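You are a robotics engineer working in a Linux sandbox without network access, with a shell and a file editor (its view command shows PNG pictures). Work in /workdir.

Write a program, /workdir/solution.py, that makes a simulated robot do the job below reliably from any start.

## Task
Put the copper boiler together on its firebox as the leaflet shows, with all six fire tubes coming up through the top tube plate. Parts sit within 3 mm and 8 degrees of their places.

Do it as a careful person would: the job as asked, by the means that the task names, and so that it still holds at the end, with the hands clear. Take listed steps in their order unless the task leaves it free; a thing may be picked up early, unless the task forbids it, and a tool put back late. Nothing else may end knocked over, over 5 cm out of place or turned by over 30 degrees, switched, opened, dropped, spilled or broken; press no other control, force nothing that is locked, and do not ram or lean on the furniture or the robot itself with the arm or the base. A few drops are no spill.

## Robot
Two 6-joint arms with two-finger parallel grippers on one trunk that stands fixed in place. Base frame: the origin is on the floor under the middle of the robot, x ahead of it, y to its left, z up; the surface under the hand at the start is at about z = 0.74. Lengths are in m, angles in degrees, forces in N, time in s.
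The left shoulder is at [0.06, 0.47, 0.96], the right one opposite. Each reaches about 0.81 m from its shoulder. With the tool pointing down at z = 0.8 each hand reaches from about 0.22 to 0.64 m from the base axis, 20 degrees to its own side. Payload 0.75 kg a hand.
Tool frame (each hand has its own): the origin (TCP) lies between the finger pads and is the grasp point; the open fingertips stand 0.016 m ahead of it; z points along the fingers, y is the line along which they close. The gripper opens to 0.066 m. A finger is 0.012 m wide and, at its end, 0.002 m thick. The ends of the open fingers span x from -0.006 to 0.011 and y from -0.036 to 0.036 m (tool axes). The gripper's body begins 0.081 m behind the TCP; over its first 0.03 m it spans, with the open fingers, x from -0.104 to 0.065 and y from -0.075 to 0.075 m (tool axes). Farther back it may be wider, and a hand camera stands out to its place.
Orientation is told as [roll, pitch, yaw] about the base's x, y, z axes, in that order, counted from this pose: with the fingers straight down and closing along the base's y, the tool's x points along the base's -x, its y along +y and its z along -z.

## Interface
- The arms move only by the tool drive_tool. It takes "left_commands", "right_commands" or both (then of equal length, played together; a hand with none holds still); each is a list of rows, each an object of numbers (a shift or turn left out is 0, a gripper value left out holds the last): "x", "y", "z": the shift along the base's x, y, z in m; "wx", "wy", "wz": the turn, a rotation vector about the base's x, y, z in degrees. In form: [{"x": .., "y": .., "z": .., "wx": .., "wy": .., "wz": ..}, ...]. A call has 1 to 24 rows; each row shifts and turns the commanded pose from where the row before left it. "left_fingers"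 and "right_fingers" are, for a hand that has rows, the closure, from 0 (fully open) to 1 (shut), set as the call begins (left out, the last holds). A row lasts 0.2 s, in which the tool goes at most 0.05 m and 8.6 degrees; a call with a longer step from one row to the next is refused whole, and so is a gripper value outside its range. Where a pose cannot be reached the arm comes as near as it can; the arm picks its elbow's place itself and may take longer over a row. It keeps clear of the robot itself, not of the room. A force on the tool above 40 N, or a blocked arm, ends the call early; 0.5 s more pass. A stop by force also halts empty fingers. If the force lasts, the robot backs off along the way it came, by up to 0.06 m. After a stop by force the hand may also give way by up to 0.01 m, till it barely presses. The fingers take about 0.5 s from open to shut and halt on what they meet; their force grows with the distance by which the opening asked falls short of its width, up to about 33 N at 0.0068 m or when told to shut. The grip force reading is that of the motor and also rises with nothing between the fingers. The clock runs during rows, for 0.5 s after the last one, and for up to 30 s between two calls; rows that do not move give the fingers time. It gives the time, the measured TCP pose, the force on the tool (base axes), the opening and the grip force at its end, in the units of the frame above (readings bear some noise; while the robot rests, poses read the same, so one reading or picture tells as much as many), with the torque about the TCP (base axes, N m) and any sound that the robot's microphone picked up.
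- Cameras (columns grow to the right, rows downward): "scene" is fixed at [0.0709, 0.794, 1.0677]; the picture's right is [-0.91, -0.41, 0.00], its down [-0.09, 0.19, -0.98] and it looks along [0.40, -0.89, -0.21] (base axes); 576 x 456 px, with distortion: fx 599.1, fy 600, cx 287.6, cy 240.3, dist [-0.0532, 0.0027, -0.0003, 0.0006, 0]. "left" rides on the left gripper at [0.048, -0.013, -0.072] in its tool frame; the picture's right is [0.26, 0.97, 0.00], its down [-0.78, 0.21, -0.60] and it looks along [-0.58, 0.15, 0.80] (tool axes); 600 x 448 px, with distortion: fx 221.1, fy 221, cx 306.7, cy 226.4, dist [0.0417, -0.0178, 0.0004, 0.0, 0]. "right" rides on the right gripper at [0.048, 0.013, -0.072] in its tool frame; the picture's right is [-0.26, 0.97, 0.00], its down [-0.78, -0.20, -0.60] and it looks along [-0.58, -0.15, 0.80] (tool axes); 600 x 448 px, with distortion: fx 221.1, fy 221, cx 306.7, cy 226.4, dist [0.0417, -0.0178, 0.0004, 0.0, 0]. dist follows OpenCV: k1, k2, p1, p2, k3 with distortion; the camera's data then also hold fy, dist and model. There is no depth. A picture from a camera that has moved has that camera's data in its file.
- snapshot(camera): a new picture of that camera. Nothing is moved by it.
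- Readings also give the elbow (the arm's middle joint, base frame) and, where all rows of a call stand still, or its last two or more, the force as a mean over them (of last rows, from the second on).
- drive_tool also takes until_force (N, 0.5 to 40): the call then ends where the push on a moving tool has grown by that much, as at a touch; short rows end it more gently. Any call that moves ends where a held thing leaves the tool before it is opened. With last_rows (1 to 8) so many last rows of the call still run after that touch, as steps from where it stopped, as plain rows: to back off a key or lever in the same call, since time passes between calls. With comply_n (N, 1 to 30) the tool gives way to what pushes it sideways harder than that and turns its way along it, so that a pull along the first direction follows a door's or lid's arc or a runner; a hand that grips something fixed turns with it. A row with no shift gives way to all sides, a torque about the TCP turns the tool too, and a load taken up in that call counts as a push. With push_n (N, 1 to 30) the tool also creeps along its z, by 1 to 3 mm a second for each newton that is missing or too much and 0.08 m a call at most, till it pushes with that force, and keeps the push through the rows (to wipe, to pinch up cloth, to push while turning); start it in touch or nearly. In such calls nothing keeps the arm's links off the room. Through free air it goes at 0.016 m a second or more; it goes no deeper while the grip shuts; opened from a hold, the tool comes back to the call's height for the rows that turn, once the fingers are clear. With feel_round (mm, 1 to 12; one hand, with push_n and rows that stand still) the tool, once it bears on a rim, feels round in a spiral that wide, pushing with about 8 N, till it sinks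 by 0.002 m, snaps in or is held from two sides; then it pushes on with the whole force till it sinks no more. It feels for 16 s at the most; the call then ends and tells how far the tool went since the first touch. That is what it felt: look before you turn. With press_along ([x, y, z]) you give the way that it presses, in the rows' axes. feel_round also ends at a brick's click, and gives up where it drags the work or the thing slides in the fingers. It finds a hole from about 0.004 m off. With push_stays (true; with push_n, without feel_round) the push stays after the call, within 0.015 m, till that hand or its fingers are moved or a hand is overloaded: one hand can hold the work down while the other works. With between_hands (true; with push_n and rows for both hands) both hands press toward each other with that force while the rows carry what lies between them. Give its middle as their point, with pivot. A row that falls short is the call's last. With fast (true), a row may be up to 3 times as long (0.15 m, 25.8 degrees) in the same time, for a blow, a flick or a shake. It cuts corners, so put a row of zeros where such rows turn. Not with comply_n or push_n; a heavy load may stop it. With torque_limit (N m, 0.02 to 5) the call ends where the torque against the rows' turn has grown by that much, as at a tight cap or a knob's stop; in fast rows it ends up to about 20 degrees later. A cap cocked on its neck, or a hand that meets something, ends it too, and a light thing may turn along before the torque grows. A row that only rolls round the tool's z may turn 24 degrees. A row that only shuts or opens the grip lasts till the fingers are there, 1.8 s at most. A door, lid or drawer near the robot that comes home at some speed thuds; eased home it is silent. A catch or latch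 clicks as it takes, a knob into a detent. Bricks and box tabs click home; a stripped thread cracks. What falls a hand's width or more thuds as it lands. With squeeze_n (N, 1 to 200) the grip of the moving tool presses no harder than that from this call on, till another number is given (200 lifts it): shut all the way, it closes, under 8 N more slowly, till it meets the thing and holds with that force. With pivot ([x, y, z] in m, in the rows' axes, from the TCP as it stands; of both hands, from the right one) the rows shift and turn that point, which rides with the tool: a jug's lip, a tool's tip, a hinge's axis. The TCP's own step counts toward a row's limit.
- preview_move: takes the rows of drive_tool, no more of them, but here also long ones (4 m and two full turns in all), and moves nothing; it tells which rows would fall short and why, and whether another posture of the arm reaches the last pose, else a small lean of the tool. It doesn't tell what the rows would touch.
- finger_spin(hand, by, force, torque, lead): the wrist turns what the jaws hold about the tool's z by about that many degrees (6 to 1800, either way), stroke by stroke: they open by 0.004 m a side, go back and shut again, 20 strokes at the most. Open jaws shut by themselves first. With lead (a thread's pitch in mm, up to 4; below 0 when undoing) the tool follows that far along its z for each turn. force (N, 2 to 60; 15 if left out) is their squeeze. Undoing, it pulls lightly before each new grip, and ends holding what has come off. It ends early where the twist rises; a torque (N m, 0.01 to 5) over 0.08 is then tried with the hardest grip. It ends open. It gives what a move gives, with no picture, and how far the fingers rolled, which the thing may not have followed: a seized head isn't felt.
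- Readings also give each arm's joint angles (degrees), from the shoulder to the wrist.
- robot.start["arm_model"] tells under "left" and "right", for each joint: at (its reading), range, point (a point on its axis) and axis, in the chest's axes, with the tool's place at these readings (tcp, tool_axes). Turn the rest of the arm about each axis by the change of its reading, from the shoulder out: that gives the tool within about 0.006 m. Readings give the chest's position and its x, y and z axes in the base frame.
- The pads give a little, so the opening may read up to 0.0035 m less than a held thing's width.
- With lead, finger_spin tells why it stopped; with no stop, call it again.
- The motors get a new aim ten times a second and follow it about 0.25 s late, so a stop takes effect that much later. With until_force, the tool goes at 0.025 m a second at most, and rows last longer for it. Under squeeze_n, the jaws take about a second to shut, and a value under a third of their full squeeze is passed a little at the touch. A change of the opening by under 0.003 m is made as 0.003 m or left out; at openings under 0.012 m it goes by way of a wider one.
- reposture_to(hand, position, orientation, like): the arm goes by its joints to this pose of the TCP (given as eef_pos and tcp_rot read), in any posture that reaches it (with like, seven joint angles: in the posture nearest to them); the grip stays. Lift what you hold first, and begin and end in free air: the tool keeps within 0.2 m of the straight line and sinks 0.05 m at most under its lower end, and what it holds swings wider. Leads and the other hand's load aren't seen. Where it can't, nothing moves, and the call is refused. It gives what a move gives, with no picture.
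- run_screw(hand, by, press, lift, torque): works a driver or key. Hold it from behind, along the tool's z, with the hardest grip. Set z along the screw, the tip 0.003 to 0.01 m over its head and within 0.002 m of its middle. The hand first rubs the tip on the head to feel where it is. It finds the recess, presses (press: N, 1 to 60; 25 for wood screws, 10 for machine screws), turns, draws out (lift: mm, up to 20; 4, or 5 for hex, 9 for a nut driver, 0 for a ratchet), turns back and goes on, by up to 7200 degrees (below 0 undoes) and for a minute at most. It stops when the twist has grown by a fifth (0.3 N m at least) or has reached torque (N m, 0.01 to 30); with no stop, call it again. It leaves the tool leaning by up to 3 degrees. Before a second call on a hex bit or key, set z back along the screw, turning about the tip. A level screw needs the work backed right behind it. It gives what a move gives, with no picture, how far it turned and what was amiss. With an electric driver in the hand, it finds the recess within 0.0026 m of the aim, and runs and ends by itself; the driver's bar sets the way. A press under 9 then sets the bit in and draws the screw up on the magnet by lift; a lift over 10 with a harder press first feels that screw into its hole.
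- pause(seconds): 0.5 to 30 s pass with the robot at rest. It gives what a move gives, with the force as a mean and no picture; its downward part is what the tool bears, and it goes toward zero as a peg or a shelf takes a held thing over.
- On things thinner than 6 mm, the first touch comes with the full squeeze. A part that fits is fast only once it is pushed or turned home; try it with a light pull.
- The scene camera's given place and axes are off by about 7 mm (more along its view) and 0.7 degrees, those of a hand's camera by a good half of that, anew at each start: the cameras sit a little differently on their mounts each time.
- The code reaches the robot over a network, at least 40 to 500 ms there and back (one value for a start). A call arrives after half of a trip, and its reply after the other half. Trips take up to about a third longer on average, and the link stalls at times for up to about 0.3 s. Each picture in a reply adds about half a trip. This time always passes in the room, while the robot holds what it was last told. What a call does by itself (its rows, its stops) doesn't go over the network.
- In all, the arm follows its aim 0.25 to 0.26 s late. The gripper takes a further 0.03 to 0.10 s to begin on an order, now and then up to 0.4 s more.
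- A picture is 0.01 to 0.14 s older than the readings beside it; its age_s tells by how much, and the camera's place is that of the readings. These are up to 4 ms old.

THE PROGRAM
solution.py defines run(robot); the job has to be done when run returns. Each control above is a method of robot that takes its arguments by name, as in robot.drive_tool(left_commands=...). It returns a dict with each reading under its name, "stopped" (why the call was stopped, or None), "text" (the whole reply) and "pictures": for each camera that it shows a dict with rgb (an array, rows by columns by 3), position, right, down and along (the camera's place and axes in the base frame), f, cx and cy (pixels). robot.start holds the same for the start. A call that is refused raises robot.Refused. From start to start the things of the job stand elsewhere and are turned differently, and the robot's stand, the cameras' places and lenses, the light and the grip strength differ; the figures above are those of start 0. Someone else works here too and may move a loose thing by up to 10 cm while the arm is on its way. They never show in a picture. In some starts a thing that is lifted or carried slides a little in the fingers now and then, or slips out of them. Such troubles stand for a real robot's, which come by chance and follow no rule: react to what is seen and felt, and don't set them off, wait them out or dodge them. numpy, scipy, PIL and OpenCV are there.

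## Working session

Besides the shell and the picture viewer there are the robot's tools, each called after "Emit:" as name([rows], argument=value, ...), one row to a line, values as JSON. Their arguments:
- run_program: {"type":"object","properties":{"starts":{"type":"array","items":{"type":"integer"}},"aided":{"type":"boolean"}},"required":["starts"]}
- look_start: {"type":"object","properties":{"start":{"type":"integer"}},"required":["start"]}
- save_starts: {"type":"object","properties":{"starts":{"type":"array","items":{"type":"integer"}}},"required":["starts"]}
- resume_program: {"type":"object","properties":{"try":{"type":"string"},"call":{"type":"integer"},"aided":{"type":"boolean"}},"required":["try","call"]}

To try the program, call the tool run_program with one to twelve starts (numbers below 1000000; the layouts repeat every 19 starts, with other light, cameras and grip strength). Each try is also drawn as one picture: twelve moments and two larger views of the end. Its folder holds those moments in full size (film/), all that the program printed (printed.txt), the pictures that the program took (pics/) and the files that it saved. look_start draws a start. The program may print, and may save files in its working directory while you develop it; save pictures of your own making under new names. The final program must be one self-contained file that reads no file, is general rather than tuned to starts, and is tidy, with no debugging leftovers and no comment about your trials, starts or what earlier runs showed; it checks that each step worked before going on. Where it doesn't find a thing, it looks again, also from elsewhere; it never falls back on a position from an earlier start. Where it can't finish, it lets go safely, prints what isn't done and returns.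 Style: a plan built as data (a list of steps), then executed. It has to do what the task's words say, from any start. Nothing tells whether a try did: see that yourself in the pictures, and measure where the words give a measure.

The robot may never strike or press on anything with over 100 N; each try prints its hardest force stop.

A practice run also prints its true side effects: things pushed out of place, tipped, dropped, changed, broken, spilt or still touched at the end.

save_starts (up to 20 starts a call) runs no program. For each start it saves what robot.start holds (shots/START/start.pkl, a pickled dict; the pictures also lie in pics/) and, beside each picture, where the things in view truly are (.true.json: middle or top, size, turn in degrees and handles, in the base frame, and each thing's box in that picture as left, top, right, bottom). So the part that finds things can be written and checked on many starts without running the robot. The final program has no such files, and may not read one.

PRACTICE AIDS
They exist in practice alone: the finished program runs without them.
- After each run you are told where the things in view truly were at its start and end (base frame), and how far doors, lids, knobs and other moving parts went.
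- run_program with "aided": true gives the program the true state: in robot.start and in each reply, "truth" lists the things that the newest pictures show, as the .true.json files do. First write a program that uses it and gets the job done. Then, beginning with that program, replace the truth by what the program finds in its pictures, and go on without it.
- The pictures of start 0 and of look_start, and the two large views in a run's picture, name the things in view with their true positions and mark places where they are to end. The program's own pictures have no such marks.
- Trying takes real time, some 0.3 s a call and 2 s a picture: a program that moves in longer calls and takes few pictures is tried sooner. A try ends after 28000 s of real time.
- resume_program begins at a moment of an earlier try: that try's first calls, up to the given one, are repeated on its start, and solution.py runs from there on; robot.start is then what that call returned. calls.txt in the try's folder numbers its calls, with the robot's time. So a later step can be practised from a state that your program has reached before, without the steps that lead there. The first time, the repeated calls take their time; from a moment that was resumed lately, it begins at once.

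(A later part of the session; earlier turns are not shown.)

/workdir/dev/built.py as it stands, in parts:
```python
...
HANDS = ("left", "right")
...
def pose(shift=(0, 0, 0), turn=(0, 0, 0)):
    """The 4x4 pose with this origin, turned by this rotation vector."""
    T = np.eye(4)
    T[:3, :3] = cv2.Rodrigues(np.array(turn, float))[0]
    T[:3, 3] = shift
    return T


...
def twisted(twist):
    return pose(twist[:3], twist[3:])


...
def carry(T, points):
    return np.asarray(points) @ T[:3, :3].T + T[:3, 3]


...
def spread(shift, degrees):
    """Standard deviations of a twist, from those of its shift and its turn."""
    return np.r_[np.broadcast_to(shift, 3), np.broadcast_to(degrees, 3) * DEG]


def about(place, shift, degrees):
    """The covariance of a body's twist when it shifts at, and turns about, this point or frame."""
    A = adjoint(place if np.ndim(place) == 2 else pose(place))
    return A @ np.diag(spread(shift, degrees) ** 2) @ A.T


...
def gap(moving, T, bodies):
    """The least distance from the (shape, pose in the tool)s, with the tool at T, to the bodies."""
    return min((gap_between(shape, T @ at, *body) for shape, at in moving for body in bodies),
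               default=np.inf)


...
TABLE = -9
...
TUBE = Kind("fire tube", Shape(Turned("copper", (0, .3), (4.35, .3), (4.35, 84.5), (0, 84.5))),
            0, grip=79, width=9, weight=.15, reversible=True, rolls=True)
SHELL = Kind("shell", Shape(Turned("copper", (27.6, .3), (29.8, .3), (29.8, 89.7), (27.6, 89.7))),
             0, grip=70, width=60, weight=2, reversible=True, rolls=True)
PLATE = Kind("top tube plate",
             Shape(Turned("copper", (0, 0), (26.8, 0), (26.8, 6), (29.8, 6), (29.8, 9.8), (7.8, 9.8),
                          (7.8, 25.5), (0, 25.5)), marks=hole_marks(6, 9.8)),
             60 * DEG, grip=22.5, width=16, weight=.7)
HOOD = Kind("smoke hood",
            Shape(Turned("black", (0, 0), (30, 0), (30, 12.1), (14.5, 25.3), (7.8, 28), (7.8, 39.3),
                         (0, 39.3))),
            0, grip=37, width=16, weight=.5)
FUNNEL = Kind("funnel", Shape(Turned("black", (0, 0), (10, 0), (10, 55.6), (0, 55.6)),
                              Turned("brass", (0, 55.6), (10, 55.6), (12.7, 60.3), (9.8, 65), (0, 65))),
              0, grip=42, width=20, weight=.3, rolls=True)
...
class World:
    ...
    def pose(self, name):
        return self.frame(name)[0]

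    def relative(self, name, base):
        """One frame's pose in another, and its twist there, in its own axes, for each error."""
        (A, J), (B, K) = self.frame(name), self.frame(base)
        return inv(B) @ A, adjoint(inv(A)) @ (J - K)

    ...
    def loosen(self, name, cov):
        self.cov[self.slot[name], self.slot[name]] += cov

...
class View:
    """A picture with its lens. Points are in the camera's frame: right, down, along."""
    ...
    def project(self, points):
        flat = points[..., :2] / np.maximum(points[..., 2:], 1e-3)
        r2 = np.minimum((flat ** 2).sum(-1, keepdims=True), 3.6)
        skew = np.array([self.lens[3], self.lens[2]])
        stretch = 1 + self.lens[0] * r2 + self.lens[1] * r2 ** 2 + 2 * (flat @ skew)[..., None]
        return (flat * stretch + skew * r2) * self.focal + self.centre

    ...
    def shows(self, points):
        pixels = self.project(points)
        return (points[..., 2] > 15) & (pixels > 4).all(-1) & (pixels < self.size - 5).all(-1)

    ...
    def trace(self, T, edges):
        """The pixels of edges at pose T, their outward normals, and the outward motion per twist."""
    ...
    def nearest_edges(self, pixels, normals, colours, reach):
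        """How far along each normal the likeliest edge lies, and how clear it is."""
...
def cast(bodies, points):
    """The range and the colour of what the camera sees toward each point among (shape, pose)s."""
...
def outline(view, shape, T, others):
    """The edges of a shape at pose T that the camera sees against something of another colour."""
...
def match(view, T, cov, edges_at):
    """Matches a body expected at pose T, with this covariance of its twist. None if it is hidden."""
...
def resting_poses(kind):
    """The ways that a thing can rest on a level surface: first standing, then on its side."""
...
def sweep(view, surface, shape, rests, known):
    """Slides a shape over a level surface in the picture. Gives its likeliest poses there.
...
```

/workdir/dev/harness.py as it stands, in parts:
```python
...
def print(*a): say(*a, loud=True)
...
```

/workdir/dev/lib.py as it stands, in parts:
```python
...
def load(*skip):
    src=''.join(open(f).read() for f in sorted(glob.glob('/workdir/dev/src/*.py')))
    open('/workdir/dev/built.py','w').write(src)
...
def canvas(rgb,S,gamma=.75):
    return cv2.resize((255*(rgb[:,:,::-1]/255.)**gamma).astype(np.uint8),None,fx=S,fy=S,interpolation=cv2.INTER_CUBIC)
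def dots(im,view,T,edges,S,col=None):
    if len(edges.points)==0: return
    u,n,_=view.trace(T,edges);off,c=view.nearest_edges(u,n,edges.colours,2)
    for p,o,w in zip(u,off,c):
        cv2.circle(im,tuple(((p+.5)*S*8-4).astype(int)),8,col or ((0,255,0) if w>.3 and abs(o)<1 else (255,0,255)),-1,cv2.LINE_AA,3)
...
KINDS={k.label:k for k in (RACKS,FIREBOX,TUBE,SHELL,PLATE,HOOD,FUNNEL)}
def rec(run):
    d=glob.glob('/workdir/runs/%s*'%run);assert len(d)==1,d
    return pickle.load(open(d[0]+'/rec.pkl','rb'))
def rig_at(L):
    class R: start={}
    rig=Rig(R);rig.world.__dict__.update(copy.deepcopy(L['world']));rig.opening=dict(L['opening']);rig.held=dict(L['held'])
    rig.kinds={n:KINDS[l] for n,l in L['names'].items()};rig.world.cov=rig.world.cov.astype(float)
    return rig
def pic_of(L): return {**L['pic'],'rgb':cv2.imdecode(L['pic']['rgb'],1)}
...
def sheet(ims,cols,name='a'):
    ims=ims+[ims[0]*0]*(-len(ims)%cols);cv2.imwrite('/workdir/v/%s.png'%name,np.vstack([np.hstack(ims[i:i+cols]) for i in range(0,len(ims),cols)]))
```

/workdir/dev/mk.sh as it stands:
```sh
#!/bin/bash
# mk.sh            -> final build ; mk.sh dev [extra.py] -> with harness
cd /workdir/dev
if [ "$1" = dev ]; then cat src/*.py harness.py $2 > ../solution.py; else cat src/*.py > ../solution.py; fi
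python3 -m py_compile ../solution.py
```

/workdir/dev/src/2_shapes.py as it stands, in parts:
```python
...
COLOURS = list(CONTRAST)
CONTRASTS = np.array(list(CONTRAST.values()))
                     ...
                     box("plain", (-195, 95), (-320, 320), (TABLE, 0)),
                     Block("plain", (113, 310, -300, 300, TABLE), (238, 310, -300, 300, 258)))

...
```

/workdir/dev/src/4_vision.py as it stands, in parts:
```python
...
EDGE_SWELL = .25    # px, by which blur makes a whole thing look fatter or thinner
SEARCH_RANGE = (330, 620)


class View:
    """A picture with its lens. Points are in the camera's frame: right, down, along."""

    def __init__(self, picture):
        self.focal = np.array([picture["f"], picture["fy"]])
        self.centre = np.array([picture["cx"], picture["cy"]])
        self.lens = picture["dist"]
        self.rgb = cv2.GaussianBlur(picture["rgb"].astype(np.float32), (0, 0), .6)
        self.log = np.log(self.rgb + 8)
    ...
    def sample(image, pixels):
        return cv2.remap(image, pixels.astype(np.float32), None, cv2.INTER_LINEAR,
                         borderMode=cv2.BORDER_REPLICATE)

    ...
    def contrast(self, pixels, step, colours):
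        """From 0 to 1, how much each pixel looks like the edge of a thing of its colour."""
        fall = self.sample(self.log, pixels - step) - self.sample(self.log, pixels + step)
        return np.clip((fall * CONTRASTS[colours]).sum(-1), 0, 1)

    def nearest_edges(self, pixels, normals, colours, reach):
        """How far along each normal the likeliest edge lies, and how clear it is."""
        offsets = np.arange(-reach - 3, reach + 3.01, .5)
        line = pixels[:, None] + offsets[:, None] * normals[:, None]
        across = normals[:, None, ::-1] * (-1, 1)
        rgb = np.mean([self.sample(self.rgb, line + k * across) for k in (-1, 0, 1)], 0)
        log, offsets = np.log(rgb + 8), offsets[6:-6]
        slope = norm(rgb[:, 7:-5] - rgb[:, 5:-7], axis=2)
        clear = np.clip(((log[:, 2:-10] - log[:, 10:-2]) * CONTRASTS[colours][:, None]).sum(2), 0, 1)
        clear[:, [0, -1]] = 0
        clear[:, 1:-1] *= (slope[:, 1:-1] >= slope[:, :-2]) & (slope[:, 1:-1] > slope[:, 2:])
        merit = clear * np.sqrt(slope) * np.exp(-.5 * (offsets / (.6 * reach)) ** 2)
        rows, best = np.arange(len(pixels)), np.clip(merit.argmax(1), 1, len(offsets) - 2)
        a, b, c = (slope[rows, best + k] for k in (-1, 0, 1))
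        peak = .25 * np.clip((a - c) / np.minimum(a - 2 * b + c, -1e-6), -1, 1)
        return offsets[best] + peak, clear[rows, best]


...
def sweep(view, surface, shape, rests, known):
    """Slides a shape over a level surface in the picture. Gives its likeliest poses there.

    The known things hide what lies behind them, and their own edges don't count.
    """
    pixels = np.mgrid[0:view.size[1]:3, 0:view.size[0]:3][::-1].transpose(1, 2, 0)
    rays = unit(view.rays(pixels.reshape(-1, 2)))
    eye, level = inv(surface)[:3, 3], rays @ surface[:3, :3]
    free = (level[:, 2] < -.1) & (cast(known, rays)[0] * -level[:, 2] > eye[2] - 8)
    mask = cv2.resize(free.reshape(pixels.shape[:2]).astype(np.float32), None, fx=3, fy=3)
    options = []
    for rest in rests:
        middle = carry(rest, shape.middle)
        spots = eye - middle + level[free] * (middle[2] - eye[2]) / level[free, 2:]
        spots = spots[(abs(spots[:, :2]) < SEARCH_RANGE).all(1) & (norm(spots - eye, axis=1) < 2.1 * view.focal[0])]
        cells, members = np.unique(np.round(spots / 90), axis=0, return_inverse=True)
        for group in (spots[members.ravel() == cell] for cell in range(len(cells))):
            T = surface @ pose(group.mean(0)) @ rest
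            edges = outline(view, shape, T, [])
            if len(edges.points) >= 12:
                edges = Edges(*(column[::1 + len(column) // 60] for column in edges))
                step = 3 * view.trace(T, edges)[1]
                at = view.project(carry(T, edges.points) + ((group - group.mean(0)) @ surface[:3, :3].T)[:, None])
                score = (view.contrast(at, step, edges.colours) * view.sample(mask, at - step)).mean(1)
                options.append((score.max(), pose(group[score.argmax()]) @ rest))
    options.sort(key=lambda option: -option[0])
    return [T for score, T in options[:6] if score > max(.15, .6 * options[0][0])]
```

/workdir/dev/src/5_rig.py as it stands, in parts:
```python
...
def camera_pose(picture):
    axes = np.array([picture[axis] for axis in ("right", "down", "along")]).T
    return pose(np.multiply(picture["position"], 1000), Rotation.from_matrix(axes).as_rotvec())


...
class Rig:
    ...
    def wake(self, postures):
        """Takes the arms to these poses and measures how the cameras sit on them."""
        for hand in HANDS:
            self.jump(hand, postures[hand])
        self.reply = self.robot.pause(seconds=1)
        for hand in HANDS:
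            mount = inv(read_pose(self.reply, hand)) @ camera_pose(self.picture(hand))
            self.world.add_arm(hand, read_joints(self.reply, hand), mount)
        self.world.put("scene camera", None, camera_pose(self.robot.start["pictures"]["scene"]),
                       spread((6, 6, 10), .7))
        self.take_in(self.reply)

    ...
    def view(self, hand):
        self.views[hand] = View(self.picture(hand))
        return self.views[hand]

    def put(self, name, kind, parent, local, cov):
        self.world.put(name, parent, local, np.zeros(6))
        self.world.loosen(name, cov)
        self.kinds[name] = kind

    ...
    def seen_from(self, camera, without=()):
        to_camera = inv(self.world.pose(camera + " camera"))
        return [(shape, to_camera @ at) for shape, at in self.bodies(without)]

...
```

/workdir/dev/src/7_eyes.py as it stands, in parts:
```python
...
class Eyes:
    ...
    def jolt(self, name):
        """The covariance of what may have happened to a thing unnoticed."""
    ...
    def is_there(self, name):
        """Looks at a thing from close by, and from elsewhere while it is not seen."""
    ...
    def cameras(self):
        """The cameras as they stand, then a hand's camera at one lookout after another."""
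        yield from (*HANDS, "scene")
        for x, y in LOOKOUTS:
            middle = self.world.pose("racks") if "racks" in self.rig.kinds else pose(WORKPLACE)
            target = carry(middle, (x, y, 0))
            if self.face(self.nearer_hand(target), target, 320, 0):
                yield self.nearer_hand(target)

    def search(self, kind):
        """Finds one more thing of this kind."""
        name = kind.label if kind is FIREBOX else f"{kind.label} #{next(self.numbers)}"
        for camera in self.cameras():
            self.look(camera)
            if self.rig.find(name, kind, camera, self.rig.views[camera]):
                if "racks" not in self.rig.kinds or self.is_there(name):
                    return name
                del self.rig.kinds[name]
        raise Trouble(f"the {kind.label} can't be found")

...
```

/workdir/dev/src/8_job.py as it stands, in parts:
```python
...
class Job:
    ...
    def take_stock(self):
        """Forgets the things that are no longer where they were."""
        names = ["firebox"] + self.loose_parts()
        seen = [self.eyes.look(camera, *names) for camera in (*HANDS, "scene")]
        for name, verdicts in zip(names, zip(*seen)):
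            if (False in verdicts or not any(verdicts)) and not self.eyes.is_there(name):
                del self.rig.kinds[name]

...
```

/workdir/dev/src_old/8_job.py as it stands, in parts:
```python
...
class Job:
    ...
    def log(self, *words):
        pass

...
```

Emit:
run_program(starts=[1,3,5,7,8,11,12,13,15,16], aided=true)

```text
start 1: the program ran to its end; ended at 74 s after 40 calls; force stops 0; side effects: none; picture: runs/013_start1/film.png
truly, at the start (base frame, m): copper fire tube middle [0.421, 0.102, 0.795], turned -90.0 degrees; copper fire tube middle [0.421, -0.168, 0.795], turned -90.0 degrees; copper fire tube middle [0.455, 0.102, 0.795], turned -90.0 degrees; copper fire tube middle [0.455, -0.168, 0.795], turned -90.0 degrees; copper fire tube middle [0.489, 0.102, 0.795], turned -90.0 degrees; copper fire tube middle [0.489, -0.168, 0.795], turned -90.0 degrees; copper boiler shell middle [0.367, 0.265, 0.794], turned 62.0 degrees; top tube plate middle [0.404, -0.362, 0.76], turned -25.0 degrees; black smoke hood middle [0.496, -0.332, 0.769], turned 70.0 degrees; brass topped funnel pipe middle [0.451, 0.265, 0.781], turned 94.0 degrees; boiler kit board middle [0.435, -0.033, 0.754], turned -90.0 degrees; boiler firebox middle [0.485, -0.033, 0.784], turned -90.0 degrees; boiler leaflet middle [0.697, -0.033, 0.873], turned -90.0 degrees
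truly, at the end (base frame, m): copper fire tube middle [0.421, 0.102, 0.795], turned -90.0 degrees; copper fire tube middle [0.421, -0.168, 0.795], turned -90.0 degrees; copper fire tube middle [0.455, 0.102, 0.795], turned -90.0 degrees; copper fire tube middle [0.455, -0.168, 0.795], turned -90.0 degrees; copper fire tube middle [0.489, 0.102, 0.795], turned -90.0 degrees; copper fire tube middle [0.489, -0.168, 0.795], turned -90.0 degrees; copper boiler shell middle [0.367, 0.265, 0.794], turned 62.0 degrees; top tube plate middle [0.404, -0.362, 0.76], turned -25.0 degrees; black smoke hood middle [0.496, -0.332, 0.769], turned 70.0 degrees; brass topped funnel pipe middle [0.451, 0.265, 0.781], turned 94.0 degrees; boiler kit board middle [0.435, -0.033, 0.754], turned -90.0 degrees; boiler firebox middle [0.485, -0.033, 0.784], turned -90.0 degrees; boiler leaflet middle [0.697, -0.033, 0.873], turned -90.0 degrees
calls 40 strokes 0 cpu 5

start 3: the program ran to its end; ended at 51 s after 40 calls; force stops 0; side effects: none; picture: runs/013_start3/film.png
truly, at the start (base frame, m): copper fire tube middle [0.371, 0.052, 0.795], turned -90.0 degrees; copper fire tube middle [0.371, -0.218, 0.795], turned -90.0 degrees; copper fire tube middle [0.405, 0.052, 0.795], turned -90.0 degrees; copper fire tube middle [0.405, -0.218, 0.795], turned -90.0 degrees; copper fire tube middle [0.439, 0.052, 0.795], turned -90.0 degrees; copper fire tube middle [0.439, -0.218, 0.795], turned -90.0 degrees; copper boiler shell middle [0.477, 0.255, 0.791], turned 78.0 degrees; top tube plate middle [0.391, -0.325, 0.762], turned 45.0 degrees; black smoke hood middle [0.424, -0.423, 0.765], turned -84.0 degrees; brass topped funnel pipe middle [0.296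, 0.268, 0.772], turned 150.0 degrees; boiler firebox middle [0.435, -0.083, 0.784], turned -90.0 degrees; boiler kit board middle [0.385, -0.083, 0.754], turned -90.0 degrees; boiler leaflet middle [0.647, -0.089, 0.873], turned -91.0 degrees
truly, at the end (base frame, m): copper fire tube middle [0.371, 0.052, 0.795], turned -90.0 degrees; copper fire tube middle [0.371, -0.218, 0.795], turned -90.0 degrees; copper fire tube middle [0.405, 0.052, 0.795], turned -90.0 degrees; copper fire tube middle [0.405, -0.218, 0.795], turned -90.0 degrees; copper fire tube middle [0.439, 0.052, 0.795], turned -90.0 degrees; copper fire tube middle [0.439, -0.218, 0.795], turned -90.0 degrees; copper boiler shell middle [0.477, 0.255, 0.791], turned 78.0 degrees; top tube plate middle [0.391, -0.325, 0.762], turned 45.0 degrees; black smoke hood middle [0.424, -0.423, 0.765], turned -84.0 degrees; brass topped funnel pipe middle [0.296, 0.268, 0.772], turned 150.0 degrees; boiler kit board middle [0.385, -0.083, 0.754], turned -90.0 degrees; boiler firebox middle [0.435, -0.083, 0.784], turned -90.0 degrees; boiler leaflet middle [0.647, -0.089, 0.873], turned -91.0 degrees
calls 40 strokes 0 cpu 5

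start 5: the program ran to its end; ended at 49 s after 40 calls; force stops 0; side effects: none; picture: runs/013_start5/film.png
truly, at the start (base frame, m): copper fire tube middle [0.321, 0.102, 0.795], turned -90.0 degrees; copper fire tube middle [0.321, -0.168, 0.795], turned -90.0 degrees; copper fire tube middle [0.355, 0.102, 0.795], turned -90.0 degrees; copper fire tube middle [0.355, -0.168, 0.795], turned -90.0 degrees; copper fire tube middle [0.389, 0.102, 0.795], turned -90.0 degrees; copper fire tube middle [0.389, -0.168, 0.795], turned -90.0 degrees; copper boiler shell middle [0.299, 0.302, 0.791], turned -99.0 degrees; top tube plate middle [0.267, -0.288, 0.762], turned 8.0 degrees; black smoke hood middle [0.404, -0.376, 0.765], turned -117.0 degrees; brass topped funnel pipe middle [0.456, 0.279, 0.781], turned -34.0 degrees; boiler firebox middle [0.385, -0.033, 0.784], turned -90.0 degrees; boiler kit board middle [0.335, -0.033, 0.754], turned -90.0 degrees; boiler leaflet middle [0.597, -0.033, 0.873], turned -90.0 degrees
truly, at the end (base frame, m): copper fire tube middle [0.321, 0.102, 0.795], turned -90.0 degrees; copper fire tube middle [0.321, -0.168, 0.795], turned -90.0 degrees; copper fire tube middle [0.355, 0.102, 0.795], turned -90.0 degrees; copper fire tube middle [0.355, -0.168, 0.795], turned -90.0 degrees; copper fire tube middle [0.389, 0.102, 0.795], turned -90.0 degrees; copper fire tube middle [0.389, -0.168, 0.795], turned -90.0 degrees; copper boiler shell middle [0.299, 0.302, 0.791], turned -99.0 degrees; top tube plate middle [0.267, -0.288, 0.762], turned 8.0 degrees; black smoke hood middle [0.404, -0.376, 0.765], turned -117.0 degrees; brass topped funnel pipe middle [0.456, 0.279, 0.781], turned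 -34.0 degrees; boiler firebox middle [0.385, -0.033, 0.784], turned -90.0 degrees; boiler kit board middle [0.335, -0.033, 0.754], turned -90.0 degrees; boiler leaflet middle [0.597, -0.033, 0.873], turned -90.0 degrees
calls 40 strokes 0 cpu 5

start 7: the program ran to its end; ended at 69 s after 41 calls; force stops 0; side effects: none; picture: runs/013_start7/film.png
truly, at the start (base frame, m): copper fire tube middle [0.421, 0.052, 0.795], turned -90.0 degrees; copper fire tube middle [0.421, -0.218, 0.795], turned -90.0 degrees; copper fire tube middle [0.455, 0.052, 0.795], turned -90.0 degrees; copper fire tube middle [0.455, -0.218, 0.795], turned -90.0 degrees; copper fire tube middle [0.489, 0.052, 0.795], turned -90.0 degrees; copper fire tube middle [0.489, -0.218, 0.795], turned -90.0 degrees; copper boiler shell middle [0.479, 0.154, 0.794], turned -64.0 degrees; top tube plate middle [0.379, -0.418, 0.759], turned 121.0 degrees; black smoke hood middle [0.482, -0.371, 0.769], turned -17.0 degrees; brass topped funnel pipe middle [0.383, 0.218, 0.781], turned -96.0 degrees; boiler kit board middle [0.435, -0.083, 0.754], turned -90.0 degrees; boiler firebox middle [0.485, -0.083, 0.784], turned -90.0 degrees; boiler leaflet middle [0.701, -0.071, 0.873], turned -90.0 degrees
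truly, at the end (base frame, m): copper fire tube middle [0.421, 0.052, 0.795], turned -90.0 degrees; copper fire tube middle [0.421, -0.218, 0.795], turned -90.0 degrees; copper fire tube middle [0.455, 0.052, 0.795], turned -90.0 degrees; copper fire tube middle [0.455, -0.218, 0.795], turned -90.0 degrees; copper fire tube middle [0.489, 0.052, 0.795], turned -90.0 degrees; copper fire tube middle [0.489, -0.218, 0.795], turned -90.0 degrees; copper boiler shell middle [0.479, 0.154, 0.794], turned -64.0 degrees; top tube plate middle [0.379, -0.418, 0.759], turned 121.0 degrees; black smoke hood middle [0.482, -0.371, 0.769], turned -17.0 degrees; brass topped funnel pipe middle [0.383, 0.218, 0.781], turned -96.0 degrees; boiler firebox middle [0.485, -0.083, 0.784], turned -90.0 degrees; boiler kit board middle [0.435, -0.083, 0.754], turned -90.0 degrees; boiler leaflet middle [0.701, -0.071, 0.873], turned -90.0 degrees
calls 41 strokes 0 cpu 8

start 8: the program ran to its end; ended at 62 s after 42 calls; force stops 0; side effects: none; picture: runs/013_start8/film.png
truly, at the start (base frame, m): copper fire tube middle [0.421, 0.002, 0.795], turned -90.0 degrees; copper fire tube middle [0.421, -0.268, 0.795], turned -90.0 degrees; copper fire tube middle [0.455, 0.002, 0.795], turned -90.0 degrees; copper fire tube middle [0.455, -0.268, 0.795], turned -90.0 degrees; copper fire tube middle [0.489, 0.002, 0.795], turned -90.0 degrees; copper fire tube middle [0.489, -0.268, 0.795], turned -90.0 degrees; copper boiler shell middle [0.458, 0.142, 0.794], turned 146.0 degrees; top tube plate middle [0.391, -0.401, 0.762], turned -158.0 degrees; black smoke hood middle [0.559, -0.412, 0.769], turned 28.0 degrees; brass topped funnel pipe middle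 [0.353, 0.129, 0.781], turned -100.0 degrees; boiler kit board middle [0.435, -0.133, 0.754], turned -90.0 degrees; boiler firebox middle [0.485, -0.133, 0.784], turned -90.0 degrees
truly, at the end (base frame, m): copper fire tube middle [0.421, 0.002, 0.795], turned -90.0 degrees; copper fire tube middle [0.421, -0.268, 0.795], turned -90.0 degrees; copper fire tube middle [0.455, 0.002, 0.795], turned -90.0 degrees; copper fire tube middle [0.455, -0.268, 0.795], turned -90.0 degrees; copper fire tube middle [0.489, 0.002, 0.795], turned -90.0 degrees; copper fire tube middle [0.489, -0.268, 0.795], turned -90.0 degrees; copper boiler shell middle [0.458, 0.142, 0.794], turned 146.0 degrees; top tube plate middle [0.391, -0.401, 0.762], turned -158.0 degrees; black smoke hood middle [0.559, -0.412, 0.769], turned 28.0 degrees; brass topped funnel pipe middle [0.353, 0.129, 0.781], turned -100.0 degrees; boiler kit board middle [0.435, -0.133, 0.754], turned -90.0 degrees; boiler firebox middle [0.485, -0.133, 0.784], turned -90.0 degrees; boiler leaflet middle [0.697, -0.133, 0.873], turned -90.0 degrees
calls 42 strokes 0 cpu 8

start 11: the program ran to its end; ended at 67 s after 40 calls; force stops 0; side effects: none; picture: runs/013_start11/film.png
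truly, at the start (base frame, m): copper fire tube middle [0.371, 0.052, 0.795], turned -90.0 degrees; copper fire tube middle [0.371, -0.218, 0.795], turned -90.0 degrees; copper fire tube middle [0.405, 0.052, 0.795], turned -90.0 degrees; copper fire tube middle [0.405, -0.218, 0.795], turned -90.0 degrees; copper fire tube middle [0.439, 0.052, 0.795], turned -90.0 degrees; copper fire tube middle [0.439, -0.218, 0.795], turned -90.0 degrees; copper boiler shell middle [0.501, 0.218, 0.794], turned 158.0 degrees; top tube plate middle [0.368, -0.363, 0.762], turned -60.0 degrees; black smoke hood middle [0.499, -0.326, 0.769], turned -111.0 degrees; brass topped funnel pipe middle [0.333, 0.271, 0.752], turned 11.0 degrees; boiler firebox middle [0.435, -0.083, 0.784], turned -90.0 degrees; boiler kit board middle [0.385, -0.083, 0.754], turned -90.0 degrees; boiler leaflet middle [0.649, -0.099, 0.873], turned -89.0 degrees
truly, at the end (base frame, m): copper fire tube middle [0.371, 0.052, 0.795], turned -90.0 degrees; copper fire tube middle [0.371, -0.218, 0.795], turned -90.0 degrees; copper fire tube middle [0.405, 0.052, 0.795], turned -90.0 degrees; copper fire tube middle [0.405, -0.218, 0.795], turned -90.0 degrees; copper fire tube middle [0.439, 0.052, 0.795], turned -90.0 degrees; copper fire tube middle [0.439, -0.218, 0.795], turned -90.0 degrees; copper boiler shell middle [0.501, 0.218, 0.794], turned 158.0 degrees; top tube plate middle [0.368, -0.363, 0.762], turned -60.0 degrees; black smoke hood middle [0.499, -0.326, 0.769], turned -111.0 degrees; brass topped funnel pipe middle [0.333, 0.271, 0.752], turned 11.0 degrees; boiler firebox middle [0.435, -0.083, 0.784], turned -90.0 degrees; boiler kit board middle [0.385, -0.083, 0.754],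 turned -90.0 degrees; boiler leaflet middle [0.649, -0.099, 0.873], turned -89.0 degrees
calls 40 strokes 0 cpu 5

start 12: the program ran to its end; ended at 64 s after 40 calls; force stops 0; side effects: none; picture: runs/013_start12/film.png
truly, at the start (base frame, m): copper fire tube middle [0.371, 0.002, 0.795], turned -90.0 degrees; copper fire tube middle [0.371, -0.268, 0.795], turned -90.0 degrees; copper fire tube middle [0.405, 0.002, 0.795], turned -90.0 degrees; copper fire tube middle [0.405, -0.268, 0.795], turned -90.0 degrees; copper fire tube middle [0.439, 0.002, 0.795], turned -90.0 degrees; copper fire tube middle [0.439, -0.268, 0.795], turned -90.0 degrees; copper boiler shell middle [0.476, 0.172, 0.794], turned -29.0 degrees; top tube plate middle [0.366, -0.435, 0.762], turned 177.0 degrees; black smoke hood middle [0.464, -0.438, 0.769], turned 177.0 degrees; brass topped funnel pipe middle [0.292, 0.131, 0.781], turned -95.0 degrees; boiler firebox middle [0.435, -0.133, 0.784], turned -90.0 degrees; boiler kit board middle [0.385, -0.133, 0.754], turned -90.0 degrees; boiler leaflet middle [0.648, -0.114, 0.873], turned -91.0 degrees
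truly, at the end (base frame, m): copper fire tube middle [0.371, 0.002, 0.795], turned -90.0 degrees; copper fire tube middle [0.371, -0.268, 0.795], turned -90.0 degrees; copper fire tube middle [0.405, 0.002, 0.795], turned -90.0 degrees; copper fire tube middle [0.405, -0.268, 0.795], turned -90.0 degrees; copper fire tube middle [0.439, 0.002, 0.795], turned -90.0 degrees; copper fire tube middle [0.439, -0.268, 0.795], turned -90.0 degrees; copper boiler shell middle [0.476, 0.172, 0.794], turned -29.0 degrees; top tube plate middle [0.366, -0.435, 0.762], turned 177.0 degrees; black smoke hood middle [0.464, -0.438, 0.769], turned 177.0 degrees; brass topped funnel pipe middle [0.292, 0.131, 0.781], turned -95.0 degrees; boiler firebox middle [0.435, -0.133, 0.784], turned -90.0 degrees; boiler kit board middle [0.385, -0.133, 0.754], turned -90.0 degrees; boiler leaflet middle [0.648, -0.114, 0.873], turned -91.0 degrees
calls 40 strokes 0 cpu 7

start 13: the program ran to its end; ended at 53 s after 40 calls; force stops 0; side effects: none; picture: runs/013_start13/film.png
truly, at the start (base frame, m): copper fire tube middle [0.371, 0.102, 0.795], turned -90.0 degrees; copper fire tube middle [0.371, -0.168, 0.795], turned -90.0 degrees; copper fire tube middle [0.405, 0.102, 0.795], turned -90.0 degrees; copper fire tube middle [0.405, -0.168, 0.795], turned -90.0 degrees; copper fire tube middle [0.439, 0.102, 0.795], turned -90.0 degrees; copper fire tube middle [0.439, -0.168, 0.795], turned -90.0 degrees; copper boiler shell middle [0.522, 0.28, 0.791], turned 158.0 degrees; top tube plate middle [0.324, -0.279, 0.762], turned -112.0 degrees; black smoke hood middle [0.453, -0.363, 0.767], turned -164.0 degrees; brass topped funnel pipe middle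 [0.446, 0.236, 0.781], turned 170.0 degrees; boiler firebox middle [0.435, -0.033, 0.784], turned -90.0 degrees; boiler kit board middle [0.385, -0.033, 0.754], turned -90.0 degrees
truly, at the end (base frame, m): copper fire tube middle [0.371, 0.102, 0.795], turned -90.0 degrees; copper fire tube middle [0.371, -0.168, 0.795], turned -90.0 degrees; copper fire tube middle [0.405, 0.102, 0.795], turned -90.0 degrees; copper fire tube middle [0.405, -0.168, 0.795], turned -90.0 degrees; copper fire tube middle [0.439, 0.102, 0.795], turned -90.0 degrees; copper fire tube middle [0.439, -0.168, 0.795], turned -90.0 degrees; copper boiler shell middle [0.522, 0.28, 0.791], turned 158.0 degrees; top tube plate middle [0.324, -0.279, 0.762], turned -112.0 degrees; black smoke hood middle [0.453, -0.363, 0.767], turned -164.0 degrees; brass topped funnel pipe middle [0.446, 0.236, 0.781], turned 170.0 degrees; boiler kit board middle [0.385, -0.033, 0.754], turned -90.0 degrees; boiler firebox middle [0.435, -0.033, 0.784], turned -90.0 degrees; boiler leaflet middle [0.651, -0.035, 0.873], turned -90.0 degrees
calls 40 strokes 0 cpu 5

start 15: the program ran to its end; ended at 48 s after 40 calls; force stops 0; side effects: none; picture: runs/013_start15/film.png
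truly, at the start (base frame, m): copper fire tube middle [0.371, 0.052, 0.795], turned -90.0 degrees; copper fire tube middle [0.371, -0.218, 0.795], turned -90.0 degrees; copper fire tube middle [0.405, 0.052, 0.795], turned -90.0 degrees; copper fire tube middle [0.405, -0.218, 0.795], turned -90.0 degrees; copper fire tube middle [0.439, 0.052, 0.795], turned -90.0 degrees; copper fire tube middle [0.439, -0.218, 0.795], turned -90.0 degrees; copper boiler shell middle [0.343, 0.158, 0.794], turned 33.0 degrees; top tube plate middle [0.325, -0.412, 0.76], turned 143.0 degrees; black smoke hood middle [0.416, -0.339, 0.769], turned 178.0 degrees; brass topped funnel pipe middle [0.311, 0.271, 0.752], turned -149.0 degrees; boiler firebox middle [0.435, -0.083, 0.784], turned -90.0 degrees; boiler kit board middle [0.385, -0.083, 0.754], turned -90.0 degrees; boiler leaflet middle [0.647, -0.083, 0.873], turned -90.0 degrees
truly, at the end (base frame, m): copper fire tube middle [0.371, 0.052, 0.795], turned -90.0 degrees; copper fire tube middle [0.371, -0.218, 0.795], turned -90.0 degrees; copper fire tube middle [0.405, 0.052, 0.795], turned -90.0 degrees; copper fire tube middle [0.405, -0.218, 0.795], turned -90.0 degrees; copper fire tube middle [0.439, 0.052, 0.795], turned -90.0 degrees; copper fire tube middle [0.439, -0.218, 0.795], turned -90.0 degrees; copper boiler shell middle [0.343, 0.158, 0.794], turned 33.0 degrees; top tube plate middle [0.325, -0.412, 0.76], turned 143.0 degrees; black smoke hood middle [0.416, -0.339, 0.769], turned 178.0 degrees; brass topped funnel pipe middle [0.311, 0.271, 0.752], turned -149.0 degrees; boiler kit board middle [0.385, -0.083, 0.754], turned -90.0 degrees; boiler firebox middle [0.435, -0.083, 0.784], turned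 -90.0 degrees; boiler leaflet middle [0.647, -0.083, 0.873], turned -90.0 degrees
calls 40 strokes 0 cpu 5

start 16: the program ran to its end; ended at 46 s after 40 calls; force stops 0; side effects: none; picture: runs/013_start16/film.png
truly, at the start (base frame, m): copper fire tube middle [0.321, 0.152, 0.795], turned -90.0 degrees; copper fire tube middle [0.321, -0.118, 0.795], turned -90.0 degrees; copper fire tube middle [0.355, 0.152, 0.795], turned -90.0 degrees; copper fire tube middle [0.355, -0.118, 0.795], turned -90.0 degrees; copper fire tube middle [0.389, 0.152, 0.795], turned -90.0 degrees; copper fire tube middle [0.389, -0.118, 0.795], turned -90.0 degrees; copper boiler shell middle [0.472, 0.304, 0.794], turned 172.0 degrees; top tube plate middle [0.282, -0.284, 0.762], turned -24.0 degrees; black smoke hood middle [0.387, -0.234, 0.769], turned 175.0 degrees; brass topped funnel pipe middle [0.242, 0.371, 0.752], turned 13.0 degrees; boiler firebox middle [0.385, 0.017, 0.784], turned -90.0 degrees; boiler kit board middle [0.335, 0.017, 0.754], turned -90.0 degrees; boiler leaflet middle [0.597, 0.017, 0.873], turned -90.0 degrees
truly, at the end (base frame, m): copper fire tube middle [0.321, 0.152, 0.795], turned -90.0 degrees; copper fire tube middle [0.321, -0.118, 0.795], turned -90.0 degrees; copper fire tube middle [0.355, 0.152, 0.795], turned -90.0 degrees; copper fire tube middle [0.355, -0.118, 0.795], turned -90.0 degrees; copper fire tube middle [0.389, 0.152, 0.795], turned -90.0 degrees; copper fire tube middle [0.389, -0.118, 0.795], turned -90.0 degrees; copper boiler shell middle [0.472, 0.304, 0.794], turned 172.0 degrees; top tube plate middle [0.282, -0.284, 0.762], turned -24.0 degrees; black smoke hood middle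 [0.387, -0.234, 0.769], turned 175.0 degrees; brass topped funnel pipe middle [0.242, 0.371, 0.752], turned 13.0 degrees; boiler firebox middle [0.385, 0.017, 0.784], turned -90.0 degrees; boiler kit board middle [0.335, 0.017, 0.754], turned -90.0 degrees; boiler leaflet middle [0.597, 0.017, 0.873], turned -90.0 degrees
calls 40 strokes 0 cpu 5
```

```bash
cd /workdir/dev; cat > d2.py <<'EOF'
from lib import *
import json
NAMES={'shell':'copper boiler shell','top tube plate':'top tube plate','smoke hood':'black smoke hood','funnel':'brass topped funnel pipe'}
out=[]
for k in map(int,sys.argv[2:]):
    R=rec('013_start%d/'%k);tr={t['name']:np.array(t['centre'])*1000 for t in json.load(open('/workdir/shots/%d/pics/000_scene.true.json'%k))['things']+json.load(open('/workdir/shots/%d/pics/000_left.true.json'%k))['things']+json.load(open('/workdir/shots/%d/pics/000_right.true.json'%k))['things']}
    for L in [L for L in R['looks'] if len(L['names'])==8 and not L['seen']]:
        rig=rig_at(L);view=View(pic_of(L));camera=L['hand']
        floor=pose(TABLE/2*Z);surface=rig.world.relative('racks',camera+' camera')[0]@floor
        known,solid=rig.seen_from(camera),rig.seen_from(camera,without=HANDS)
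        for kind in (SHELL,FUNNEL,PLATE,HOOD,TUBE):
            true=tr[NAMES[kind.label]]-tr['boiler firebox']+35*Z if kind is not TUBE else np.array([0,0,1e3])
            P=carry(surface,true);vis=bool(view.shows(P)) and cast(known,P[None])[0][0]>norm(P)-15
            for ri,rests in enumerate(resting_poses(kind)):
                for rank,at in enumerate(sweep(view,surface,kind.shape,rests,known)):
                    T,level=surface@at,inv(at)@pose(carry(at,kind.shape.middle))
                    f=match(view,T,about(level,(4,4,6),(7,7,8)),lambda here:outline(view,kind.shape,here,known))
                    if not f: continue
                    F=T@twisted(f.twist);e=outline(view,kind.shape,F,known)
                    if len(e.points)<12: continue
                    u,nn,_=view.trace(F,e);off,c=view.nearest_edges(u,nn,e.colours,2)
                    out.append(dict(k=k,n=L['n'],cam=camera,kind=kind.label,ri=ri,rank=rank,q=f.quality,share=f.count/max(1,len(outline(view,kind.shape,T,[]).points)),count=f.count,gap=gap([(kind.shape,pose())],F,solid),err=norm(carry(inv(surface)@F,kind.shape.middle)[:2]-true[:2]),vis=vis,F=F,at=carry(inv(surface)@F,kind.shape.middle),clear=np.mean(c*(abs(off)<1)),scale=view.focal[0]/norm(carry(F,kind.shape.middle))))
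            out.append(dict(k=k,n=L['n'],cam=camera,kind=kind.label,ri=0,rank=-1,q=0,share=1,count=0,gap=0,err=0,vis=vis,clear=0,scale=view.focal[0]/norm(P),F=surface@pose(true-kind.shape.middle),at=true))
pickle.dump(out,open('/tmp/d2_%s.pkl'%sys.argv[1],'wb'))
EOF
sed -i "s|d=glob.glob('/workdir/runs/%s\*'%run)|d=glob.glob('/workdir/runs/%s'%run) or glob.glob('/workdir/runs/%s*'%run)|" lib.py
export OMP_NUM_THREADS=1 OPENBLAS_NUM_THREADS=1; time (python3 d2.py a 1 3 5 7 8 & python3 d2.py b 11 12 13 15 16; wait)
cat > d3.py <<'EOF'
from lib import *
O=pickle.load(open('/tmp/d2_a.pkl','rb'))+pickle.load(open('/tmp/d2_b.pkl','rb'))
for kind in ('shell','funnel','top tube plate','smoke hood','fire tube'):
    A=[o for o in O if o['kind']==kind and o['share']>.6 and o['gap']>-10];G={}
    for o in A:
        if o['err']<25 and o['vis']: G.setdefault((o['k'],o['n']),[]).append(o)
    best=[max(v,key=lambda o:o['q']) for v in G.values()]
    print(kind,'true:',' '.join('%d'%(100*o['q']) for o in sorted(best,key=lambda o:o['q']) if o['scale']>.48))
    print('   false:',[(o['k'],o['n'],o['cam'][0],o['ri'],int(100*o['q']),int(100*o['share']),int(100*o['clear']),o['at'][:2].astype(int).tolist()) for o in sorted((o for o in A if o['err']>25),key=lambda o:-o['q'])[:7]])
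EOF
python3 d3.py
```

```text
shell true: 0 0 0 31 36 45 64 67 74 75 80 80 81 81 82 82 83 83 84 84 85 85 88 88 89 89 90 92 93 94 95 95 96 96 96 97 97 97 97 97 98 98 100 100
   false: [(11, 17, 's', 0, 100, 74, 98, [73, 328]), (16, 17, 's', 0, 100, 60, 97, [111, 320]), (8, 18, 's', 0, 98, 63, 100, [-13, 316]), (7, 18, 's', 1, 97, 145, 91, [5, 214]), (7, 18, 's', 1, 96, 134, 95, [5, 214]), (7, 18, 's', 1, 95, 146, 92, [5, 212]), (1, 17, 's', 0, 91, 90, 76, [-134, 330])]
funnel true: 0 55 64 66 66 66 75 75 77 77 79 79 79 80 81 81 81 82 83 84 85 86 87 88 88 91 91 92 93 94 95 96
   false: [(8, 35, 'r', 1, 89, 95, 41, [100, 78]), (13, 20, 'l', 1, 88, 79, 85, [-242, 177]), (13, 24, 'r', 1, 88, 100, 86, [-240, -19]), (8, 35, 'r', 1, 85, 83, 33, [99, 58]), (8, 35, 'r', 1, 85, 87, 23, [98, 58]), (8, 18, 's', 1, 82, 228, 76, [-116, 334]), (13, 17, 's', 0, 82, 93, 74, [-4, 217])]
top tube plate true: 57 59 60 61 69 74 79 79 79 80 80 81 81 82 83 83 83 85 85 85 86 86 87 87 87 88 88 89 90 91 92 93 94 95 95 97 100 100 100 100 100 100
   false: [(5, 36, 'l', 0, 58, 91, 56, [-48, 404]), (5, 36, 'l', 0, 57, 89, 53, [-49, 402]), (5, 36, 'l', 0, 56, 82, 51, [-49, 402]), (5, 36, 'l', 0, 55, 89, 52, [-49, 402]), (5, 36, 'l', 0, 55, 83, 52, [-49, 402]), (5, 28, 'l', 0, 55, 78, 47, [-86, 325]), (5, 28, 'l', 0, 54, 70, 47, [-86, 325])]
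smoke hood true: 0 0 0 0 0 92 93 94 94 96 96 96 98 98 98 100 100 100 100 100 100 100 100 100 100 100 100 100 100 100 100 100 100 100 100 100 100 100 100 100 100 100 100 100 100 100
   false: [(7, 14, 'l', 0, 72, 100, 49, [-5, 238]), (3, 40, 'r', 0, 68, 100, 46, [-47, -240]), (1, 40, 'r', 0, 68, 111, 47, [-82, -329]), (12, 14, 'l', 0, 67, 91, 55, [41, 306]), (15, 15, 'r', 0, 67, 76, 44, [-105, -323]), (3, 20, 'l', 0, 65, 76, 61, [43, 330]), (3, 40, 'r', 0, 65, 101, 47, [-47, -240])]
fire tube true: 
   false: [(3, 32, 'r', 0, 100, 100, 91, [-32, -240]), (8, 35, 'r', 0, 100, 100, 94, [-71, -278]), (11, 32, 'r', 0, 100, 100, 82, [-68, -266]), (12, 33, 'r', 0, 100, 63, 95, [-69, -306]), (15, 32, 'r', 1, 89, 108, 54, [-95, -553]), (8, 14, 'l', 0, 88, 62, 69, [15, 225]), (8, 18, 's', 1, 84, 100, 36, [-3, -324])]
real	7m17.828s
user	14m21.878s
sys	0m1.010s
```

```bash
cd /workdir/dev; cat > d4.py <<'EOF'
from lib import *
O=pickle.load(open('/tmp/d2_a.pkl','rb'))+pickle.load(open('/tmp/d2_b.pkl','rb'))
ims=[];RR={}
for kind in ('shell','funnel','top tube plate'):
    G={}
    for o in O:
        if o['kind']==kind and o['share']>.6 and o['gap']>-10 and o['err']<25 and o['vis'] and o['cam']!='scene' and o['scale']>.48: G.setdefault((o['k'],o['n']),[]).append(o)
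    for o in sorted([max(v,key=lambda o:o['q']) for v in G.values()],key=lambda o:o['q'])[:5]:
        R=RR.setdefault(o['k'],None) or rec('013_start%d'%o['k']);RR[o['k']]=R
        L=[L for L in R['looks'] if L['n']==o['n']][0];rig=rig_at(L);p=pic_of(L);v=View(p);S=4;im=canvas(p['rgb'],S);sh=KINDS[kind].shape
        dots(im,v,o['F'],outline(v,sh,o['F'],rig.seen_from(L['hand'])),S)
        c=v.project(carry(o['F'],sh.middle));r=int(sh.radius*o['scale']*1.5*S);im=cv2.resize(cv2.getRectSubPix(im,(2*r,2*r),tuple(map(float,c*S))),(270,270),interpolation=cv2.INTER_AREA)
        cv2.putText(im,'%d/%d q%.2f'%(o['k'],o['n'],o['q']),(3,14),0,.45,(0,255,255),1,cv2.LINE_AA);ims.append(im)
sheet(ims,5)
EOF
python3 d4.py
```

```text
(no output)
```

View /workdir/v/a.png

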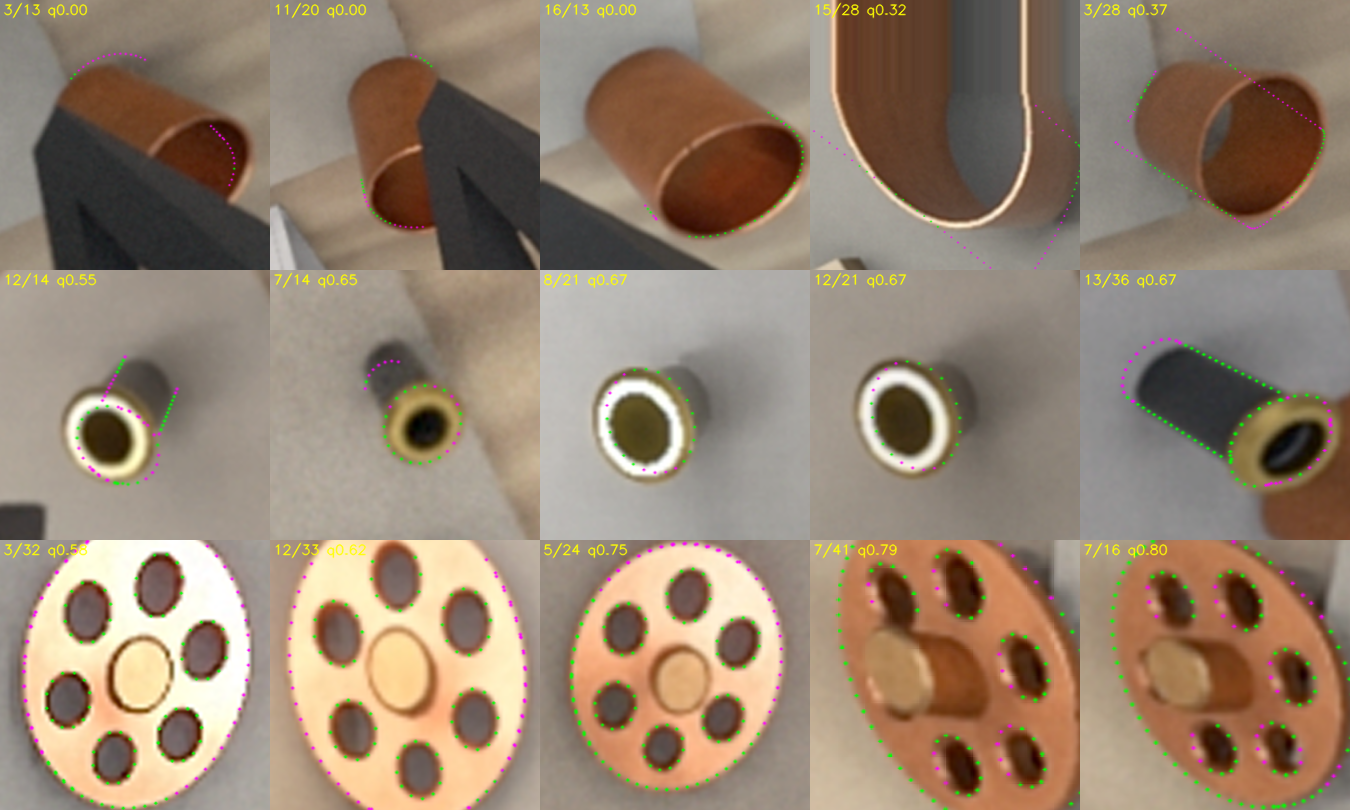

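```bash
cd /workdir/dev; python3 - <<'EOF'
p='src/4_vision.py';s=open(p).read()
s=s.replace('''class View:''','''def likeness(inside, outside, colours):
    """From 0 to 1, how much two log colours look like the edge of a thing of this colour."""
    glare = (colours == COLOURS.index("copper")) * (inside[..., 0] > np.log(235))
    fall = inside - outside
    return np.clip((fall * CONTRASTS[colours]).sum(-1) + 2 * glare * fall[..., 0], 0, 1)


class View:''')
s=s.replace('''        fall = self.sample(self.log, pixels - step) - self.sample(self.log, pixels + step)
        return np.clip((fall * CONTRASTS[colours]).sum(-1), 0, 1)
''','''        return likeness(self.sample(self.log, pixels - step), self.sample(self.log, pixels + step), colours)
''')
s=s.replace('''np.clip(((log[:, 2:-10] - log[:, 10:-2]) * CONTRASTS[colours][:, None]).sum(2), 0, 1)''','''likeness(log[:, 2:-10], log[:, 10:-2], colours[:, None])''')
s=s.replace('''    free = (level[:, 2] < -.1) & (cast(known, rays)[0] * -level[:, 2] > eye[2] - 8)
''','''    reach, colour = cast(known, rays)
    height = eye[2] + np.minimum(reach, 5000) * level[:, 2]
    free = (level[:, 2] < -.1) & (height < np.where(colour == COLOURS.index("plain"), 80, 8))
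''')
s=s.replace("SEARCH_RANGE = (330, 620)","SEARCH_RANGE = (222, 520)")
open(p,'w').write(s)
p='src/2_shapes.py';s=open(p).read()
s=s.replace("(113, 310, -300, 300, TABLE), (238, 310, -300, 300, 258)","(113, 310, -245, 245, TABLE), (238, 310, -245, 245, 258)")
open(p,'w').write(s)
p='src/5_rig.py';s=open(p).read()
s=s.replace('''        self.world.put("scene camera", None, camera_pose(self.robot.start["pictures"]["scene"]),
                       spread((6, 6, 10), .7))
''','')
open(p,'w').write(s)
p='src/7_eyes.py';s=open(p).read()
s=s.replace('yield from (*HANDS, "scene")','yield from HANDS').replace('(*HANDS, "scene")','HANDS')
s=s.replace('''                if "racks" not in self.rig.kinds or self.is_there(name):''','''                self.world.loosen(name, self.jolt(name))
                if "racks" not in self.rig.kinds or self.is_there(name):''')
open(p,'w').write(s)
p='src/8_job.py';s=open(p).read()
s=s.replace('(*HANDS, "scene")','HANDS')
open(p,'w').write(s)
EOF
./mk.sh dev
```

```text
(no output)
```

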